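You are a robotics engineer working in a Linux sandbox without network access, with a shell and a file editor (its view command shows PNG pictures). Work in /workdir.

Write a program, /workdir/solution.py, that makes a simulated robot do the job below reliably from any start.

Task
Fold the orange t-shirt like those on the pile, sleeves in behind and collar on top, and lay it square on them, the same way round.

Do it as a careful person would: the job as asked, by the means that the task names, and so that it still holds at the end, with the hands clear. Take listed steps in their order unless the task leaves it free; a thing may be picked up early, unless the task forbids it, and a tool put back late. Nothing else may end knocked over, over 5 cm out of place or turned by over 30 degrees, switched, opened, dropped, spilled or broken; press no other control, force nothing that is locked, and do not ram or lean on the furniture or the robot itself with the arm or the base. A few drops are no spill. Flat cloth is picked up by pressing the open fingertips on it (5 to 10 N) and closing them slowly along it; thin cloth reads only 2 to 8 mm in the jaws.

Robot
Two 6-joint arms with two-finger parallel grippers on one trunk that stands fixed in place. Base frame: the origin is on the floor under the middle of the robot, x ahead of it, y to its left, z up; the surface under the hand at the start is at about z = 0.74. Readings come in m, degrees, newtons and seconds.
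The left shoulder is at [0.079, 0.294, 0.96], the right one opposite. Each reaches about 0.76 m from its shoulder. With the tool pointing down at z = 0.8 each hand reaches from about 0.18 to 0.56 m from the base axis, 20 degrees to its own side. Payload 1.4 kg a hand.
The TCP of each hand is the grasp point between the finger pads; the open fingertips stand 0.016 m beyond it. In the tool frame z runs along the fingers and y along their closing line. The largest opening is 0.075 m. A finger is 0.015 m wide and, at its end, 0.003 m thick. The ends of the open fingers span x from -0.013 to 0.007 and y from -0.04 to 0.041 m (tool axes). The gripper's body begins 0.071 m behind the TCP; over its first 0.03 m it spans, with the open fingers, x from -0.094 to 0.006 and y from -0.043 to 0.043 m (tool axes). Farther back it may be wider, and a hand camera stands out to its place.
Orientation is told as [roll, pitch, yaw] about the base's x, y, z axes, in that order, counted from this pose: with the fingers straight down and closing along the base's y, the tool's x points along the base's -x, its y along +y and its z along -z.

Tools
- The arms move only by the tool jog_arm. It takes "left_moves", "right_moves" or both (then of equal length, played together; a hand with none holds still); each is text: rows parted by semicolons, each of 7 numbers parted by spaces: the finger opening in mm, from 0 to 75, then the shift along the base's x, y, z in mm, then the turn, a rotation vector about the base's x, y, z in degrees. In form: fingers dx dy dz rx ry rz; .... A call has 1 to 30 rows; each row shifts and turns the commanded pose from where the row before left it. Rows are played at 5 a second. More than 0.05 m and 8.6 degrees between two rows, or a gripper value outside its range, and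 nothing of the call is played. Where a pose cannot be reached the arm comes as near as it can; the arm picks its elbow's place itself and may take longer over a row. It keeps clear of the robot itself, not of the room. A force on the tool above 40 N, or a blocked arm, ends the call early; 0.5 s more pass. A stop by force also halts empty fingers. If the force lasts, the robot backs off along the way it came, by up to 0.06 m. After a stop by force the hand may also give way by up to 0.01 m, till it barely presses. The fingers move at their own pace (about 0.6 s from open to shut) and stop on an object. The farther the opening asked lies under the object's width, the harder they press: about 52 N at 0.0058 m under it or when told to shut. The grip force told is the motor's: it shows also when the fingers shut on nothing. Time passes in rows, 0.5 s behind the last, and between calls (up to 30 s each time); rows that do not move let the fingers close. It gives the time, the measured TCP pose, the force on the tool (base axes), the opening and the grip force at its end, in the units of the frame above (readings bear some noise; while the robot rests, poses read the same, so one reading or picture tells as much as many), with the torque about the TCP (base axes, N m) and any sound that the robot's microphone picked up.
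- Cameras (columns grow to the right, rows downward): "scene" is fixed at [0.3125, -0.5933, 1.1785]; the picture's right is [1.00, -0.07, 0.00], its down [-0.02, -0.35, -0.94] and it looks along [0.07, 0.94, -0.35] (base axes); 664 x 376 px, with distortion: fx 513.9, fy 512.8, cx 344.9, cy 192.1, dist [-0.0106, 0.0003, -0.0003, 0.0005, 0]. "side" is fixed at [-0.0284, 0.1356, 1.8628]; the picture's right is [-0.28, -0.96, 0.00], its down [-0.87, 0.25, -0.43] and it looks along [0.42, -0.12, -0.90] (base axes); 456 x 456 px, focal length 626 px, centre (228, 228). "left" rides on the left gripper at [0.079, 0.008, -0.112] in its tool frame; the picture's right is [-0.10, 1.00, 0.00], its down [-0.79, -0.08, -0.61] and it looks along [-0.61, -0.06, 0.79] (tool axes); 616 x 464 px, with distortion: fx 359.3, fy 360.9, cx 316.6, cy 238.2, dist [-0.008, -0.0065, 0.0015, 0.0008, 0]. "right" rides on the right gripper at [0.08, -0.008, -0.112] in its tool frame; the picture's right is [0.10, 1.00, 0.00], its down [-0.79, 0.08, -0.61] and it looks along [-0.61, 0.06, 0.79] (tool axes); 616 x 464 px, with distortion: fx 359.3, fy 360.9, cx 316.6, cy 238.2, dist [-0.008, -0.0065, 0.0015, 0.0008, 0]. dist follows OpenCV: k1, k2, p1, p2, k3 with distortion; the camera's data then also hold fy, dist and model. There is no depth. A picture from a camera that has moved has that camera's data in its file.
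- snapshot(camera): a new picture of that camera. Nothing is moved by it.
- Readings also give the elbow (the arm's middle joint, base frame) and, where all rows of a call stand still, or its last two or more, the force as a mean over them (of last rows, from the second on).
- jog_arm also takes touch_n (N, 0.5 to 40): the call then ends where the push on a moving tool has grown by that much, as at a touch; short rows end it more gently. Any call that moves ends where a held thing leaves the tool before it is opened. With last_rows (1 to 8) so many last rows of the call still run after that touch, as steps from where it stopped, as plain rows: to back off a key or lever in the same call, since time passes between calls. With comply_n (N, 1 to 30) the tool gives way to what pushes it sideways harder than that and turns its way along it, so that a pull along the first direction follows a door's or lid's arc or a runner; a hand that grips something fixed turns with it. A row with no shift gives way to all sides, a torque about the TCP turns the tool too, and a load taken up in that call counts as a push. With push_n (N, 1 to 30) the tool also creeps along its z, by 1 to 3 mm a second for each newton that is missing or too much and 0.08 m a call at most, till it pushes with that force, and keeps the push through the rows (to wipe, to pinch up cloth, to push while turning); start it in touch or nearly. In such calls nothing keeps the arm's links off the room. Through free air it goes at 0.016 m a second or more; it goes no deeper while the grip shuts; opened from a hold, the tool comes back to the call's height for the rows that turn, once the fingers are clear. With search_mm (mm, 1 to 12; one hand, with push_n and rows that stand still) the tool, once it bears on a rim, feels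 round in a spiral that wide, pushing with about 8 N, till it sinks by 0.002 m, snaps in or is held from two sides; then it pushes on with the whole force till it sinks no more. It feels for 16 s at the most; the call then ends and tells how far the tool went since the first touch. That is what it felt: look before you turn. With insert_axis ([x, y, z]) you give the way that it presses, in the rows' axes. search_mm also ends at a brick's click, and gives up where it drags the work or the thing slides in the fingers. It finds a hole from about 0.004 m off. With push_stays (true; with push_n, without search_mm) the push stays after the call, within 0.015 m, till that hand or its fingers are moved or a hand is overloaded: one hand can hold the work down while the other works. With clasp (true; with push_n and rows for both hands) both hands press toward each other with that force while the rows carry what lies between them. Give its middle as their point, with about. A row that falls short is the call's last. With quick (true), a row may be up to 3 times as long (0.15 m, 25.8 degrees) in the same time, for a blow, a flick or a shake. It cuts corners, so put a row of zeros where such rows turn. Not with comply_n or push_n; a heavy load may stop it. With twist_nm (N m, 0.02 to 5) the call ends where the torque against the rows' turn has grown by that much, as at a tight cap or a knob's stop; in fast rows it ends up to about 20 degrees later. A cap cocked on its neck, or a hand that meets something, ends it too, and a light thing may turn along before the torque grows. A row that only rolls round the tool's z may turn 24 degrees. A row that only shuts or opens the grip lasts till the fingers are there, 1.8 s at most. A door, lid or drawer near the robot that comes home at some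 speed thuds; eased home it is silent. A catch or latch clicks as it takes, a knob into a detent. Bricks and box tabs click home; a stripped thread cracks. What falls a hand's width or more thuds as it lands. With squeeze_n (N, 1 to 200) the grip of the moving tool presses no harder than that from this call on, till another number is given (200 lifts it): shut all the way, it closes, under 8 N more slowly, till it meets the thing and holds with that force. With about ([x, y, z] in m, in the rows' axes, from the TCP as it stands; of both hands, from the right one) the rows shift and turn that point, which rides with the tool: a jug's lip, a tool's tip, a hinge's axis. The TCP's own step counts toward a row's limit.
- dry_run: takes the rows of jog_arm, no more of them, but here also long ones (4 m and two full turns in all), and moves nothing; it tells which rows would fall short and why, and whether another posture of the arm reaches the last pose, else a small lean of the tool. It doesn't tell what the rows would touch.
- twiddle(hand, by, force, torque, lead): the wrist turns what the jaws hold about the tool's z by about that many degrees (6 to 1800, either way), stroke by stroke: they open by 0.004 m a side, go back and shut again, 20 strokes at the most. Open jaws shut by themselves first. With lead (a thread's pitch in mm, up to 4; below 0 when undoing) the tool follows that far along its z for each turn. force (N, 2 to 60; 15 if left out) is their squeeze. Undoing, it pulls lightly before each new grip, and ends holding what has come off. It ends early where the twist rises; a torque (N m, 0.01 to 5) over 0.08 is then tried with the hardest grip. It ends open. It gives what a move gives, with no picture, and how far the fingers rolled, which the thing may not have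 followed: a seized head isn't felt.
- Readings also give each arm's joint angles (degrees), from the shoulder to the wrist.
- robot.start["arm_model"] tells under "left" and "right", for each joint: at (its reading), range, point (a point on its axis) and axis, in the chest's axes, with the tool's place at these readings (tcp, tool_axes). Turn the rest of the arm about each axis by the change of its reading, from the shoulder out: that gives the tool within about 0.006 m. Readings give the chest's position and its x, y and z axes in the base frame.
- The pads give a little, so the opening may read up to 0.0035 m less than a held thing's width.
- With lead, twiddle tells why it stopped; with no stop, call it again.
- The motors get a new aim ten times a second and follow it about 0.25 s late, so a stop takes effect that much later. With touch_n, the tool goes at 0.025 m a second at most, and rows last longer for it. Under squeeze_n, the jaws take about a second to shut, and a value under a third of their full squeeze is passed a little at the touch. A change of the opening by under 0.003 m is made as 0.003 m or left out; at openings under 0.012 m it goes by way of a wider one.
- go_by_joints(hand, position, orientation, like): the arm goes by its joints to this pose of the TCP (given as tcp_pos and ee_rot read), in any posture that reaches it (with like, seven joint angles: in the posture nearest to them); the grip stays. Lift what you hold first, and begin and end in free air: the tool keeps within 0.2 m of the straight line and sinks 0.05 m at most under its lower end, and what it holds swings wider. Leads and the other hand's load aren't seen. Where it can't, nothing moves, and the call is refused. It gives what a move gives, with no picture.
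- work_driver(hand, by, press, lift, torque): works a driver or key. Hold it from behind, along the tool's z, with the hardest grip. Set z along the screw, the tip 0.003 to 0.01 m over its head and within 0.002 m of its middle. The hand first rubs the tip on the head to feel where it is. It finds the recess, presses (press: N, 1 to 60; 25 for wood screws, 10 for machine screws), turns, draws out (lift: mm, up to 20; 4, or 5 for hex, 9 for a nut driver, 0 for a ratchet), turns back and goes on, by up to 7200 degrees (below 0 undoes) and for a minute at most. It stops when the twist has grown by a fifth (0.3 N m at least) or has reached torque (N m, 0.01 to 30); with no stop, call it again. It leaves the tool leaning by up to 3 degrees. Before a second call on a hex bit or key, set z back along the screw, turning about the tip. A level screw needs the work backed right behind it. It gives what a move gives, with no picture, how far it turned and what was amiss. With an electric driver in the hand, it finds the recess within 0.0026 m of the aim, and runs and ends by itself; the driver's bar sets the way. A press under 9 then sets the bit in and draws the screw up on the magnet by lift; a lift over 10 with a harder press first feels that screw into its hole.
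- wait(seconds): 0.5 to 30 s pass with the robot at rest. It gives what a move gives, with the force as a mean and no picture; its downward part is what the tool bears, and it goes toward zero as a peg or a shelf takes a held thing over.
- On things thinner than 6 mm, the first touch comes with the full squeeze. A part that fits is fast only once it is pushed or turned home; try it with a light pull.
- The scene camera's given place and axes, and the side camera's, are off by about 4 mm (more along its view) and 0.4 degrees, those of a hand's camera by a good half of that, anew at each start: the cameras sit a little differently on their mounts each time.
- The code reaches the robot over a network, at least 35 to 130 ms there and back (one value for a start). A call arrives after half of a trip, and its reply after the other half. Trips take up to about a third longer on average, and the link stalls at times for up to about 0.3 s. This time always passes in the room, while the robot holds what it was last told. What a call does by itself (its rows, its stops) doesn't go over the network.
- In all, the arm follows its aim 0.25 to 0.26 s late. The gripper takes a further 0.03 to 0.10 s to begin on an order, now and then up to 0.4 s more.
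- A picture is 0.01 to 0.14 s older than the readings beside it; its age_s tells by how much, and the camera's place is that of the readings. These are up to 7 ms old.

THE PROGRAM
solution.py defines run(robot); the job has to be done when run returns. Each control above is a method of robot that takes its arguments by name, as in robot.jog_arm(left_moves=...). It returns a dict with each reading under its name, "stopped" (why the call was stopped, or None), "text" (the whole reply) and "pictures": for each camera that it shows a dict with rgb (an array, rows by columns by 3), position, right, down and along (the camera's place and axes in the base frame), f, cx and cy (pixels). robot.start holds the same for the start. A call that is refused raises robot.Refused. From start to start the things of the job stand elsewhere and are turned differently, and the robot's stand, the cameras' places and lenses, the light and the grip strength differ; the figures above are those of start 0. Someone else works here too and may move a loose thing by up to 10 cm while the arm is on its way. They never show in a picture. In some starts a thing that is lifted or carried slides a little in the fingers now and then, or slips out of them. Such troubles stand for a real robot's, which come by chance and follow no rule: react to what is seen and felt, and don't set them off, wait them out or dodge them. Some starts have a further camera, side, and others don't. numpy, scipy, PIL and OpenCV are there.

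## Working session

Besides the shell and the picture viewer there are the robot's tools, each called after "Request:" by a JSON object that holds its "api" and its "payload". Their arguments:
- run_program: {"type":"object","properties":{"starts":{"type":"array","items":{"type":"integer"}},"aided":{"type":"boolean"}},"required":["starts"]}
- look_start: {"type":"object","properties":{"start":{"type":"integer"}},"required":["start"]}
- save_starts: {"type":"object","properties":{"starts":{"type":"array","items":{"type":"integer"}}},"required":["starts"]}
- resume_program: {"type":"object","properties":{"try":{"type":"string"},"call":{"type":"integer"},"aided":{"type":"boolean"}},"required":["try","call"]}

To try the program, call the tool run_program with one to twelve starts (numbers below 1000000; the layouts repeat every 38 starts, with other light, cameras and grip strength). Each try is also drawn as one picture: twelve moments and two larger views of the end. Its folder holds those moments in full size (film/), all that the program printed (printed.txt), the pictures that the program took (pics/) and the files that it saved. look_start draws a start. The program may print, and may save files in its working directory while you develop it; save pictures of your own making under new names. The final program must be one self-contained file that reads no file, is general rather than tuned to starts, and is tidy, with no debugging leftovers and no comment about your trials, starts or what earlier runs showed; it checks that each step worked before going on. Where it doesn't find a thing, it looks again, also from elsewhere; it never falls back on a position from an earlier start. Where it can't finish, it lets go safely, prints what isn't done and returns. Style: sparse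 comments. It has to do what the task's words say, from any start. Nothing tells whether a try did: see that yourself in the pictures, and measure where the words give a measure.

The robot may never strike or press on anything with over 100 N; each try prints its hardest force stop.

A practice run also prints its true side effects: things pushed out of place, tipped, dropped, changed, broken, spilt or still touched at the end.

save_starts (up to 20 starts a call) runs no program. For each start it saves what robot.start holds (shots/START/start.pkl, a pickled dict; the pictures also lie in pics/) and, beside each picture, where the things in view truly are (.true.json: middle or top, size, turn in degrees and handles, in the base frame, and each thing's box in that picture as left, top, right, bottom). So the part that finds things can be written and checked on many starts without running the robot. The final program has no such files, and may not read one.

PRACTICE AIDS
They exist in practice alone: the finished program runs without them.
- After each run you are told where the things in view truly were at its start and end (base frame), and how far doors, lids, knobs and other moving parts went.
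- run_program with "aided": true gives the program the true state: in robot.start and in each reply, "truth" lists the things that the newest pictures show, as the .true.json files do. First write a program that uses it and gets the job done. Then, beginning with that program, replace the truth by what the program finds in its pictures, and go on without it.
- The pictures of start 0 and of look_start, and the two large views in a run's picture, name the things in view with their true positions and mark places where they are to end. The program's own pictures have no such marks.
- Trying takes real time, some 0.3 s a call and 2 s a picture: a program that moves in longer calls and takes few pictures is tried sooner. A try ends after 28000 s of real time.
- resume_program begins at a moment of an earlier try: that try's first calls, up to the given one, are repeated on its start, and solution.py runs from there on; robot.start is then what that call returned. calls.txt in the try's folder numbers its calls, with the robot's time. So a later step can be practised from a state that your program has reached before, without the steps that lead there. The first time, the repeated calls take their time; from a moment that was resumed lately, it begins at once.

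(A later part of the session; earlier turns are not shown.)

View /workdir/tmp/s.png

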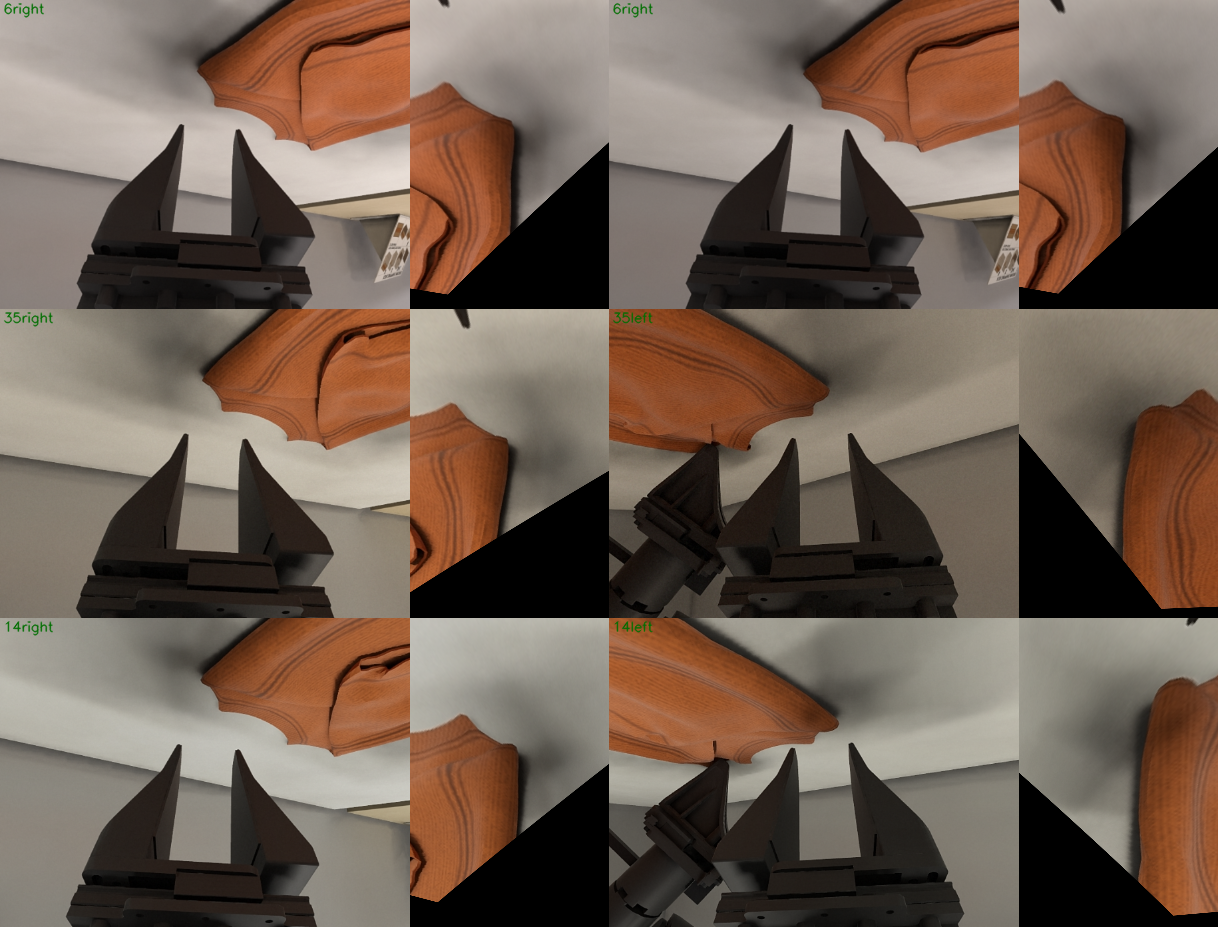

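```bash
cd /workdir; wc -l src/* dev.py; cat src/a_geom.py src/b_vis.py
```

```text
  124 src/a_geom.py
  180 src/b_vis.py
  167 src/c_arm.py
  112 src/d_moves.py
  287 src/e_job.py
   71 dev.py
  941 total
"""Fold the t-shirt like those on the pile and lay it on them.

The shirt lies back up. Its sides are folded in, its shoulders are brought over to the hem,
and the packet is turned round on the table and towed onto the pile by one corner.
Lengths are in m and angles in degrees; u runs from hem to collar and v to the left of it.
"""
from collections import namedtuple

import cv2
import numpy as np
from scipy.optimize import least_squares
from scipy.spatial.transform import Rotation

TABLE = 0.74
UP = np.array([0.0, 0.0, 1.0])
FINGERS_DOWN = np.diag([-1.0, 1.0, -1.0])
FINGERTIPS = np.array([-0.003, 0.0, 0.016])

Pose = namedtuple('Pose', 'tip axes opening')
Shape = namedtuple('Shape', 'outline heights')
Grip = namedtuple('Grip', 'depth gap tilt thickness')


class Trouble(Exception):
    """A step that could not be done."""


def mirrored(half):
    half = np.array(half)
    return np.vstack([half, half[-2::-1] * [1, -1]])


SHIRT = Shape(mirrored([(0, 0), (0, 0.1665), (0.265, 0.168), (0.25, 0.203), (0.34, 0.26), (0.38, 0.195),
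                        (0.405, 0.142), (0.44, 0.067), (0.453, 0.053), (0.44, 0.03), (0.435, 0)]), [0.003])
PILE = Shape(mirrored([(-0.113, 0), (-0.111, 0.074), (-0.098, 0.087), (0.074, 0.091), (0.088, 0.081),
                       (0.106, 0.05), (0.093, 0.03), (0.09, 0)]), [0.01, 0.032])
PILE_TOP = 0.042
HALF_WIDTH = 0.092
TRAIL = 0.18
EDGE_GRIP = Grip(0.022, 0.006, 5, 0.005)
SHOULDER_GRIP = Grip(0.026, 0.006, 5, 0.006)
PACKET_GRIP = Grip(0.028, 0.008, 15, 0.022)


def unit(vector):
    return vector / np.linalg.norm(vector)


def turn(axis, angle):
    return Rotation.from_rotvec(unit(axis) * angle, degrees=True).as_matrix()


def toward(heading):
    return turn(UP, heading)[:, 0]


def heading_of(vector):
    return np.degrees(np.arctan2(vector[1], vector[0]))


def wrapped(angle, period=360):
    return (angle + period / 2) % period - period / 2


def flat(vector):
    return vector * [1, 1, 0]


def raised(point, height):
    return np.r_[point[:2], TABLE + height]


def upright(yaw):
    return turn(UP, yaw) @ FINGERS_DOWN


def pointed(axes, direction, angle):
    """The tool's axes with the fingertips swung toward a level direction."""
    return turn(np.cross(direction, UP), angle) @ axes


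def blend(first, second, share):
    step = Rotation.from_matrix(second @ first.T).as_rotvec()
    return Rotation.from_rotvec(step * share).as_matrix() @ first


def shares(count):
    return np.arange(1, count + 1) / count


def bow(share):
    """Height profile, from 0 over 1 to 0, along which cloth is carried over its fold."""
    return (1.03 - np.hypot(2 * share - 1, 0.25)) / 0.78


def outside(points, outline):
    """Signed distance of points from a polyline that has the inside on its right."""
    start, run = outline[:-1], np.diff(outline, axis=0)
    offset = points[:, None] - start
    offset -= np.clip((offset * run).sum(2) / (run * run).sum(1), 0, 1)[..., None] * run
    distance = np.linalg.norm(offset, axis=2)
    left = run[:, 0] * offset[..., 1] - run[:, 1] * offset[..., 0]
    nearest = (distance - 1e-4 * np.abs(left) / np.linalg.norm(run, axis=1)).argmin(1)
    rows = np.arange(len(points))
    return distance[rows, nearest] * np.sign(left[rows, nearest])


class Frame:
    """A place and a direction on the table."""

    def __init__(self, origin, yaw):
        self.origin, self.yaw = raised(origin, 0), yaw
        self.u, self.v = toward(yaw), toward(yaw + 90)

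    def at(self, u, v, height=0.0):
        return self.origin + np.multiply.outer(u, self.u) + np.multiply.outer(v, self.v) + height * UP

    def local(self, points):
        return (points - self.origin) @ np.c_[self.u, self.v]

    def gap(self, other):
        return np.linalg.norm(self.origin - other.origin), abs(wrapped(self.yaw - other.yaw))


class View:
    """A picture, sorted into orange cloth, bare ground and dark parts that may hide cloth."""

    def __init__(self, picture, arm=None):
        self.arm, self.rgb = arm, picture['rgb']
        self.place = np.array(picture['position'])
        self.axes = np.array([picture['right'], picture['down'], picture['along']])
        self.lens = np.array([[picture['f'], 0, picture['cx']], [0, picture.get('fy', picture['f']), picture['cy']],
                              [0, 0, 1]], float)
        self.distortion = np.array(picture.get('dist', np.zeros(5)), float)
        self.pivot, self.hinges = (arm.tip, arm.hinges()) if arm else (self.place, np.eye(3))

        red, green, blue = cv2.split(cv2.GaussianBlur(self.rgb, (0, 0), 0.8).astype(float))
        orange = (red - blue > 0.4 * (red + 10)) & (red > 1.25 * green) & (red > 45)
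        self.cloth = cv2.morphologyEx(orange.astype(np.uint8), cv2.MORPH_OPEN, np.ones((3, 3)))
        dark = (red < 0.45 * np.percentile(red, 80)) & ~orange
        dark = cv2.dilate(cv2.morphologyEx(dark.astype(np.uint8), cv2.MORPH_OPEN, np.ones((5, 5))), np.ones((11, 11)))
        dark[:3] = dark[-3:] = dark[:, :3] = dark[:, -3:] = 1
        self.label = np.where(self.cloth, 1, np.where(dark, 0, -1)).astype(np.float32)
        contours = cv2.findContours(self.cloth, cv2.RETR_EXTERNAL, cv2.CHAIN_APPROX_NONE)[0]
        rim = np.vstack([np.zeros((1, 2), int)] + [contour[::5, 0] for contour in contours if len(contour) > 60])
        self.rim = self.rays(rim[dark[rim[:, 1], rim[:, 0]] == 0])

    def rays(self, pixels):
        if not len(pixels):
            return np.zeros((0, 3))
        plane = cv2.undistortPoints(pixels.astype(float)[:, None], self.lens, self.distortion)[:, 0]
        return np.c_[plane, np.ones(len(plane))]

    def camera(self, skew=None):
        """Place and axes of the camera, with the arm's skew taken as a turn about its fingertips."""
        if skew is None:
            skew = self.arm.skew if self.arm else np.zeros(3)
        swing = Rotation.from_rotvec(skew @ self.hinges, degrees=True).as_matrix()
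        return self.pivot + swing @ (self.place - self.pivot), self.axes @ swing.T

    def ground(self, rays, height, skew=None, shift=0):
        place, axes = self.camera(skew)
        place, rays = place + shift, rays @ axes
        return place + rays * ((TABLE + height - place[2]) / np.minimum(rays[:, 2], -0.01))[:, None]

    def sample(self, image, points):
        """The image's values where the points of a grid appear, 0 outside the picture."""
        place, axes = self.camera()
        x, y, depth = np.moveaxis((points - place) @ axes.T, -1, 0)
        x, y = x / np.maximum(depth, 1e-3), y / np.maximum(depth, 1e-3)
        k1, k2, p1, p2, k3 = self.distortion
        r2 = np.minimum(x * x + y * y, 2)
        radial = 1 + r2 * (k1 + r2 * (k2 + r2 * k3))
        column = self.lens[0, 0] * (x * radial + 2 * p1 * x * y + p2 * (r2 + 2 * x * x)) + self.lens[0, 2]
        row = self.lens[1, 1] * (y * radial + 2 * p2 * x * y + p1 * (r2 + 2 * y * y)) + self.lens[1, 2]
        column[(depth < 0.02) | (r2 >= 2)] = -9
        return cv2.remap(image, column.astype(np.float32), row.astype(np.float32), cv2.INTER_LINEAR)

    def corner(self, guess, direction, height, radius):
        """The cloth's outermost point in a direction, near a guess; None where no such point shows."""
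        points = self.ground(self.rim, height)
        points = points[np.linalg.norm(flat(points - guess), axis=1) < radius]
        if len(points) < 8:
            return None
        reach = points @ direction
        found = points[reach > reach.max() - 0.002].mean(0)
        beyond = Frame(found, heading_of(direction)).at(*np.meshgrid([0.007, 0.012], [-0.012, 0, 0.012]), height)
        if self.sample(self.label, beyond).max() > 0.5:
            return None
        return raised(found + direction * (reach.max() - found @ direction), 0)


def search(views, shape, guess, distance, angle, avoid=None):
    """The rough frame of a shape near a guess, or None."""
    cell, size = 0.01, int((distance + 0.55) / 0.01)
    grid = np.arange(-size, size + 1) * cell
    points = Frame(guess.origin, 0).at(*np.meshgrid(grid, grid, indexing='ij'), shape.heights[-1])
    seen = np.clip(sum(view.sample(view.label, points) for view in views), -1, 1)
    if avoid is not None:
        frame, other = avoid
        seen[outside(frame.local(points.reshape(-1, 3)), other.outline).reshape(seen.shape) < 0.02] = -0.3
    best = (0.3, None)
    for yaw in guess.yaw + np.arange(-angle, angle + 1, 3):
        inside = np.zeros((111, 111), np.uint8)
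        corners = Frame(np.zeros(3), yaw).at(*shape.outline.T)[:, 1::-1] / cell + 55
        cv2.fillPoly(inside, [np.round(corners).astype(np.int32)], 1)
        weight = 2.0 * inside - cv2.dilate(inside, np.ones((7, 7)))
        score = cv2.matchTemplate(seen, weight.astype(np.float32), cv2.TM_CCORR) / np.abs(weight).sum()
        row, column = np.unravel_index(score.argmax(), score.shape)
        if score.max() > best[0]:
            best = (score.max(), Frame(points[row + 55, column + 55], yaw))
    return best[1]


def match(views, shape, guess, calibrate=False):
    """Fit a shape's outline to the cloth's rim. Gives its frame and the share of the rim near it that fits."""
    arms = list(dict.fromkeys(view.arm for view in views))
    doubt = np.r_[0.3, 0.3, 60, np.repeat([3 if calibrate else arm.doubt for arm in arms], 3),
                  [0.005, 0.005, 0.003] * len(views)]

    def unpack(x):
        x = (x * doubt).reshape(-1, 3)
        frame = Frame(guess.origin + x[0], guess.yaw + x[0, 2])
        return frame, {arm: arm.skew + x[1 + n] for n, arm in enumerate(arms)}, x[1 + len(arms):]

    def misfits(x, rims):
        frame, skews, shifts = unpack(x)
        return [np.min([outside(frame.local(view.ground(rim, height, skews[view.arm], shift)), shape.outline)
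                        for height in shape.heights], axis=0) for view, rim, shift in zip(views, rims, shifts)]

    x, rims = np.zeros(len(doubt)), [view.rim for view in views]
    for gate in (0.045, 0.02, 0.008):
        near = [rim[np.abs(misfit) < gate] for rim, misfit in zip(rims, misfits(x, rims))]
        x = least_squares(lambda x: np.r_[np.arcsinh(np.concatenate(misfits(x, near)) / (gate / 4)) * 0.6, x],
                          x, max_nfev=12).x
    frame, skews, _ = unpack(x)
    misfit = np.abs(np.concatenate(misfits(x, rims)))
    quality = (misfit < 0.004).sum() / max((misfit < 0.025).sum(), 60)
    if calibrate and quality > 0.8:
        for arm in arms:
            arm.skew, arm.doubt = skews[arm], 1.0
    return frame, quality


def silhouette(views, frame, height, pile):
    """The cloth round a frame's origin as points in u and v; each hand's picture rules on its own side."""
    cell = 0.002
    u, v = np.meshgrid(np.arange(-0.32, 0.32, cell), np.arange(-0.32, 0.32, cell), indexing='ij')
    points = frame.at(u, v, height)
    own = np.sign(points[..., 1] - frame.origin[1])
    seen = sum(view.sample(view.label, points) * (2 + own * view.arm.side) for view in views)
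    to_cloth, to_ground = (cv2.distanceTransform(other.astype(np.uint8), cv2.DIST_L2, 3) for other in (seen <= 0, seen >= 0))
    mask = (to_cloth < np.minimum(to_ground, 0.03 / cell)).astype(np.uint8)
    rim = frame.local(pile.at(*(PILE.outline * 1.15).T))
    cv2.fillPoly(mask, [np.round((rim[:, ::-1] + 0.32) / cell).astype(np.int32)], 0)
    mask = cv2.morphologyEx(mask, cv2.MORPH_OPEN, np.ones((3, 3)))
    count, patches = cv2.connectedComponents(mask)
    central = np.bincount(patches[np.hypot(u, v) < 0.16], minlength=count + 1)[1:]
    if central.max() * cell ** 2 < 0.01:
        return None
    patch = (patches == central.argmax() + 1).astype(np.uint8)
    cv2.drawContours(patch, cv2.findContours(patch, cv2.RETR_EXTERNAL, cv2.CHAIN_APPROX_NONE)[0], -1, 1, -1)
    return frame.at(u[patch > 0], v[patch > 0])


def box(points, yaw):
    """The frame at the middle of the smallest rectangle round the points, and its length and width."""
    def limits(angle):
        return np.percentile(Frame(np.zeros(3), angle).local(points), [1.5, 98.5], axis=0)

    yaw = min(yaw + np.arange(-40, 40.1, 0.5), key=lambda angle: np.ptp(limits(angle), axis=0).prod())
    return Frame(Frame(np.zeros(3), yaw).at(*limits(yaw).mean(0)), yaw), np.ptp(limits(yaw), axis=0) / 0.97


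def outermost(points, direction):
    reach = points @ direction
    found = points[reach > reach.max() - 0.003].mean(0)
    return found + direction * (reach.max() - found @ direction)


def traced(points, frame, heights):
    """The convex outline of the points in a frame, as a shape."""
    hull = cv2.convexHull(frame.local(points).astype(np.float32), clockwise=True)
    hull = cv2.approxPolyDP(hull, 0.0015, True)[:, 0].astype(float)
    return Shape(np.vstack([hull, hull[:1]]), heights)


def table_edge(views, hem):
    """The x of the table's near edge: the first long, straight drop in brightness before the hem."""
    xs, ys = np.arange(hem, 0.12, -0.002), np.arange(-0.28, 0.29, 0.01)
    steps = np.zeros(len(xs) - 6)
    for view in views:
        shade = np.log(cv2.GaussianBlur(view.rgb, (0, 0), 1).astype(np.float32) + 8)
        for slope in np.arange(-0.042, 0.043, 0.014):
            points = Frame(np.zeros(3), 0).at(xs[:, None] + slope * ys, ys + 0 * xs[:, None])
            label, level = view.sample(view.label, points), view.sample(shade, points)
            usable = (label[:-6] < -0.9) & (label[6:] < 0.1) & (level[6:].min(2) > 2)
            change = (level[1:-5] - level[5:-1]).mean(2)
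            for row in np.flatnonzero(usable.sum(1) >= 15):
                steps[row] = max(steps[row], np.percentile(change[row, usable[row]], 25))
    found = np.flatnonzero(steps > 0.06)
    return max(xs[found[0] + 5], hem - 0.075) if len(found) else hem - 0.02
```

```bash
cd /workdir; cat src/c_arm.py src/d_moves.py
```

```text
class Arm:
    """An arm's readings, the pose that it was last told, and what it can reach."""

    def __init__(self, name, side, start):
        self.name, self.side = name, side
        self.skew, self.doubt = np.zeros(3), 3.0
        model, chest = start['arm_model'][name], np.array(start['chest position'])
        points, axes, roll = model['point'] + chest, np.array(model['tool_axes']).T, np.array(model['axis'][6])
        wrist = points[6] + roll * ((points[5] - points[6]) @ roll)
        tip = model['tcp'] + chest + axes @ FINGERTIPS
        self.base = raised(points[0], 0)
        self.shoulder = np.array([np.linalg.norm(flat(points[1] - points[0])), points[1, 2]])
        self.links = np.linalg.norm([points[3] - points[1], points[4] - points[3], wrist - points[4]], axis=1)
        self.to_wrist = axes.T @ (wrist - tip)
        zero = np.r_[np.array(model['at'])[[1, 3, 4]] - self.joints(tip, axes)[0][:3], 90, 0]
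        self.ranges = np.array(model['range'])[[1, 3, 4, 5, 6]] - zero[:, None]
        self.read(start)
        self.aim = Pose(self.tip, self.axes, self.width)

    def read(self, reading):
        self.axes = Rotation.from_euler('xyz', reading[f'{self.name}_ee_rot'], degrees=True).as_matrix() @ FINGERS_DOWN
        self.tip = reading[f'{self.name}_tcp_pos'] + self.axes @ FINGERTIPS
        self.width = reading[f'{self.name}_width']

    def holds(self):
        return self.width > 0.0012

    def hinges(self):
        across = unit(np.cross(UP, self.tip - self.base))
        return np.array([across, unit(np.cross(across, self.axes[:, 2])), self.axes[:, 2]])

    def radius(self, point):
        return np.linalg.norm(flat(point - self.base), axis=-1)

    def bearing(self, point):
        return heading_of(point - self.base)

    def joints(self, tip, axes):
        """The five outer joints' angles for a pose, and how much the arm could still stretch."""
        wrist, fingers = tip + axes @ self.to_wrist, axes[:, 2]
        outward = unit(flat(wrist - self.base))
        across = np.cross(UP, outward)
        link = unit(fingers - across * (fingers @ across))
        knuckle = wrist - self.links[2] * link
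        span = np.array([(knuckle - self.base) @ outward, knuckle[2]]) - self.shoulder
        upper, fore, length = *self.links[:2], np.linalg.norm(span)
        lift = np.arctan2(*span) - np.arccos(np.clip((upper**2 + length**2 - fore**2) / (2 * upper * length), -1, 1))
        elbow = np.arccos(np.clip((length**2 - upper**2 - fore**2) / (2 * upper * fore), -1, 1))
        pitch = np.arctan2(link @ outward, link[2]) % (2 * np.pi) - lift - elbow
        level = np.cross(np.cross(link, across), fingers)
        level *= np.sign(level @ across)
        roll = np.arctan2(np.cross(level, axes[:, 1]) @ fingers, level @ axes[:, 1])
        return np.degrees([lift, elbow, pitch, np.arcsin(fingers @ across), roll]), upper + fore - length

    def reaches(self, tip, axes):
        angles, stretch = self.joints(tip, axes)
        return stretch > 0.017 and (np.abs(angles - self.ranges.mean(1)) < np.ptp(self.ranges, axis=1) / 2 - 4).all()

    def pose(self, tip, axes, opening, about=None):
        """A pose, leaned outward (about an axis, if that will do) by as much as it takes to reach it."""
        outward = np.cross(tip - self.base, UP)
        for axis in ([] if about is None else [about * np.sign(about @ outward)]) + [outward]:
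            for angle in np.arange(0, 58, 1.5):
                leaned = turn(axis, angle) @ axes
                if self.reaches(tip, leaned):
                    return Pose(tip, leaned, opening)
        note('UNREACHABLE', self.name, tip)  #dev
        return Pose(tip, axes, opening)

    def sink(self, point, force):
        """How far under the table the fingertips have to be sent to press with a force."""
        return np.clip(0.02 * force * self.radius(point) ** 2, 0.006, 0.022)

    def row(self, pose):
        shift = pose.tip - self.aim.tip - (pose.axes - self.aim.axes) @ FINGERTIPS
        swing = Rotation.from_matrix(pose.axes @ self.aim.axes.T).as_rotvec(degrees=True)
        self.aim = pose
        return ' '.join(f'{value:.3f}' for value in [np.clip(pose.opening * 1000, 0, 75), *shift * 1000, *swing])


def between(first, second, share):
    return Pose(first.tip + (second.tip - first.tip) * share, blend(first.axes, second.axes, share),
                first.opening + (second.opening - first.opening) * share)


def rows_between(first, second, step):
    angle = np.degrees(Rotation.from_matrix(second.axes @ first.axes.T).magnitude())
    return max(1, int(np.ceil(max(np.linalg.norm(second.tip - first.tip) / step, angle / 8))))


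class Rig:
    """Both arms and the cameras."""

    def __init__(self, robot):
        self.robot = robot
        self.arms = self.right, self.left = Arm('right', -1, robot.start), Arm('left', 1, robot.start)
        self.fixed_cameras = [name for name in robot.start['pictures'] if name not in ('left', 'right')]

    def play(self, paths, step=0.045):
        """Lead arms through lists of poses, in step. False if the robot stopped short."""
        rows = {arm: [arm.aim] for arm in paths}
        for poses in zip(*paths.values()):
            count = max(rows_between(rows[arm][-1], pose, step) for arm, pose in zip(paths, poses))
            for arm, pose in zip(paths, poses):
                rows[arm] += [between(rows[arm][-1], pose, share) for share in shares(count)]
        for first in range(1, max(map(len, rows.values())), 30):
            reply = self.robot.jog_arm(**{f'{arm.name}_moves': '; '.join(map(arm.row, rows[arm][first:first + 30]))
                                          for arm in paths})
            for arm in self.arms:
                arm.read(reply)
            trace(self, paths, reply)  #dev
            if reply['stopped'] or any('out of reach' in key for key in reply):
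                for arm in paths:
                    arm.aim = Pose(arm.tip, arm.axes, arm.aim.opening)
                return False
        return True

    def go(self, poses, step=0.045):
        return self.play({arm: [pose, pose] for arm, pose in poses.items()}, step)

    def travel(self, poses, height=0.09):
        """Go to poses through free air, at a height at least, and never turning the wrist the long way."""
        paths = {}
        for arm, pose in poses.items():
            start, end = (p._replace(tip=raised(p.tip, max(p.tip[2] - TABLE, height))) for p in (arm.aim, pose))
            middle = between(start, end, 0.5)
            if rows_between(start, end, 1) > 12:
                middle = middle._replace(axes=upright(arm.bearing(middle.tip)))
            start, middle, end = (arm.pose(*p) for p in (start, middle, end))
            paths[arm] = [start, middle, end, pose]
        if not (self.play(paths) or self.go(poses)):
            raise Trouble('an arm could not get where it had to go')

    def settle(self, tips, tolerance=0.002):
        """Work the fingertips to their places, in x and y, against the joints' friction."""
        for gain in (1, 0.8, 0.6, 0.5):
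            errors = {arm: flat(tip - arm.tip) for arm, tip in tips.items()}
            poses = {arm: [arm.aim._replace(tip=arm.aim.tip + gain * error)] for arm, error in errors.items()
                     if np.linalg.norm(error) > tolerance}
            if not poses or not self.play(poses, 0.012):
                break

    def look(self, arm):
        reply = self.robot.snapshot(camera=arm.name)
        keep(arm, reply)  #dev
        return View(reply['pictures'][arm.name], arm)

    def look_round(self):
        return [View(self.robot.snapshot(camera=name)['pictures'][name]) for name in self.fixed_cameras]

    def park(self, *arms):
        self.travel({arm: arm.pose(np.array([0.32, arm.side * 0.36, TABLE + 0.19]), upright(-arm.side * 30), 0)
                     for arm in arms})

    def survey(self, middle):
        """Both hands' views of the table round a point, from its left and its right."""
        self.travel({arm: arm.pose(raised(middle, 0.19) + arm.side * np.array([0.05, 0.22, 0]), upright(-arm.side * 82), 0)
                     for arm in self.arms})
        return [self.look(arm) for arm in self.arms]

    def overlook(self, middle, heading):
        """The right hand's view of a folded shirt, from above."""
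        tip = raised(middle, 0.21) - 0.07 * toward(heading)
        self.travel({self.right: self.right.pose(tip, upright(heading), 0.075)}, 0.12)
        return self.look(self.right)


def across(arm, point, out):
    """Upright tool axes that close along a direction, with the wrist turned least."""
    bearing = arm.bearing(point)
    return upright(bearing + wrapped(heading_of(out) + 90 - bearing, 180))


def pinch(rig, arm, edge, out, grip, axes=None, inset=np.zeros(3)):
    """Pinch up the cloth at a corner: one finger lands beside it and stays, the other draws the cloth to it.

    Gives the point held, or None if the corner isn't there or can't be got hold of.
    """
    axes = across(arm, edge, out) if axes is None else axes
    sought = unit(out - unit(inset)) if inset.any() else out
    for tilt, deeper in ((0, 0), (-4, 0.003), (3, 0.006)):
        span = grip.depth + deeper + grip.gap
        to_middle = inset + out * (grip.gap - span / 2)
        sink = arm.sink(edge + to_middle, 7)

        def hover():
            leaned = pointed(axes, -out, grip.tilt + tilt)
            for shift in (-sink * UP, 0.05 * UP):
                leaned = arm.pose(edge + to_middle + shift + 0.006 * toward(arm.bearing(edge)), leaned, 0, out).axes
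            return Pose(edge + to_middle + 0.05 * UP, leaned, span / np.linalg.norm(flat(leaned[:, 1])))

        rig.travel({arm: hover()}, 0.05)
        seen = rig.look(arm).corner(edge, sought, grip.thickness / 2, 0.045)
        note('corner', arm.name, edge, seen)  #dev
        if seen is None:
            return None
        edge = seen
        _, leaned, opening = hover()
        rise = abs(leaned[2, 1]) * opening / 2
        rig.go({arm: Pose(edge + to_middle + UP * (grip.thickness + 0.007 + rise), leaned, opening)}, 0.02)
        rig.settle({arm: edge + to_middle})
        middle = raised(arm.aim.tip, -sink)
        rig.go({arm: Pose(middle + UP * rise, leaned, opening)}, 0.005)
        peek(rig, arm)  #dev
        closing = np.r_[np.arange(opening - 0.004, 0.011, -0.004) / opening, 0, 0, 0, 0]
        rig.play({arm: [Pose(middle - out * span / 2 * (1 - share) + UP * rise * share, leaned, opening * share)
                        for share in closing]})
        if arm.holds():
            held = edge + inset - out * (grip.depth + deeper)
            rig.play({arm: [Pose(held, leaned, 0)]})
            return held
        note('MISS')  #dev
        rig.play({arm: [arm.aim._replace(opening=opening), Pose(raised(middle, 0.02), leaned, opening)]})
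    return None


def let_go(rig, *arms):
    rig.play({arm: [arm.aim._replace(opening=0.024)] * 3 for arm in arms})
    rig.go({arm: arm.pose(arm.aim.tip + UP * 0.06, arm.aim.axes, 0.024) for arm in arms}, 0.02)


def carry(rig, paths):
    """Carry pinched cloth; lets go and gives False if it slips."""
    if rig.play({arm: path + path[-1:] for arm, path in paths.items()}) and all(arm.holds() for arm in paths):
        return True
    note('SLIP')  #dev
    let_go(rig, *paths)
    return False


def arc(start, end, rise, count):
    """Points that take cloth over its fold, from the table to a height over their end."""
    apex = 0.38 * np.linalg.norm(end - start)
    return [(share, start + (end - start) * share + UP * (apex * bow(share) + rise * share)) for share in shares(count)]


def drag(rig, shirt, goal):
    """Slide the flat shirt under both hands' open fingers, unless it has been moved meanwhile.

    The hands press far apart along the shirt, so that little cloth is pushed ahead of them.
    """
    far_side = np.sign(shirt.at(0.32, 0)[1] + goal.origin[1])
    spots = {arm: (0.31 if arm.side == far_side else 0.11, arm.side * 0.08) for arm in rig.arms}

    def pose(arm, share, height=None):
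        spin = (goal.yaw - shirt.yaw) * share
        frame = Frame(shirt.at(0.2, 0) * (1 - share) + goal.at(0.2, 0) * share, shirt.yaw + spin)
        tip = frame.at(*(np.subtract(spots[arm], [0.2, 0]) * (1 + 0.03 * share)))
        axes = upright(np.clip(arm.bearing(shirt.at(*spots[arm])), -25, 25) + spin)
        return arm.pose(raised(tip, -arm.sink(tip, 7) if height is None else height), axes, 0.07, axes[:, 1])

    rig.travel({arm: pose(arm, 0, 0.06) for arm in rig.arms})
    seen, quality = match([rig.look(arm) for arm in rig.arms], SHIRT, shirt)
    note('hover', quality, seen.gap(shirt))  #dev
    if quality < 0.6 or seen.gap(shirt)[0] > 0.03:
        return
    rig.go({arm: pose(arm, 0, 0.018) for arm in rig.arms}, 0.03)
    rig.play({arm: [pose(arm, 0)] for arm in rig.arms}, 0.005)
    ends = {arm: arm.tip + pose(arm, 1).tip - arm.aim.tip for arm in rig.arms}
    rig.play({arm: [pose(arm, share) for share in (*shares(4), 1)] for arm in rig.arms}, 0.012)
    rig.settle(ends, 0.006)
    rig.play({arm: [pose(arm, 1, 0.06)] for arm in rig.arms}, 0.02)


def shove(rig, arm, start, goal, spin=0):
    """Slide folded cloth under one hand's open fingers, and spin it on the way."""
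    def pose(share, height=None):
        tip = start + (goal - start) * share
        axes = upright(arm.bearing(goal) + spin * (share - 0.5))
        return arm.pose(raised(tip, -arm.sink(tip, 6) if height is None else height), axes, 0.075, axes[:, 1])

    count = int(max(np.linalg.norm(goal - start) / 0.012, abs(spin) / 5)) + 1
    rig.travel({arm: pose(0, 0.08)})
    rig.go({arm: pose(0, 0.035)}, 0.03)
    rig.play({arm: [pose(0)]}, 0.005)
    rig.play({arm: [pose(share) for share in (*shares(count), 1)]})
    rig.play({arm: [pose(1, 0.08)]}, 0.02)
```

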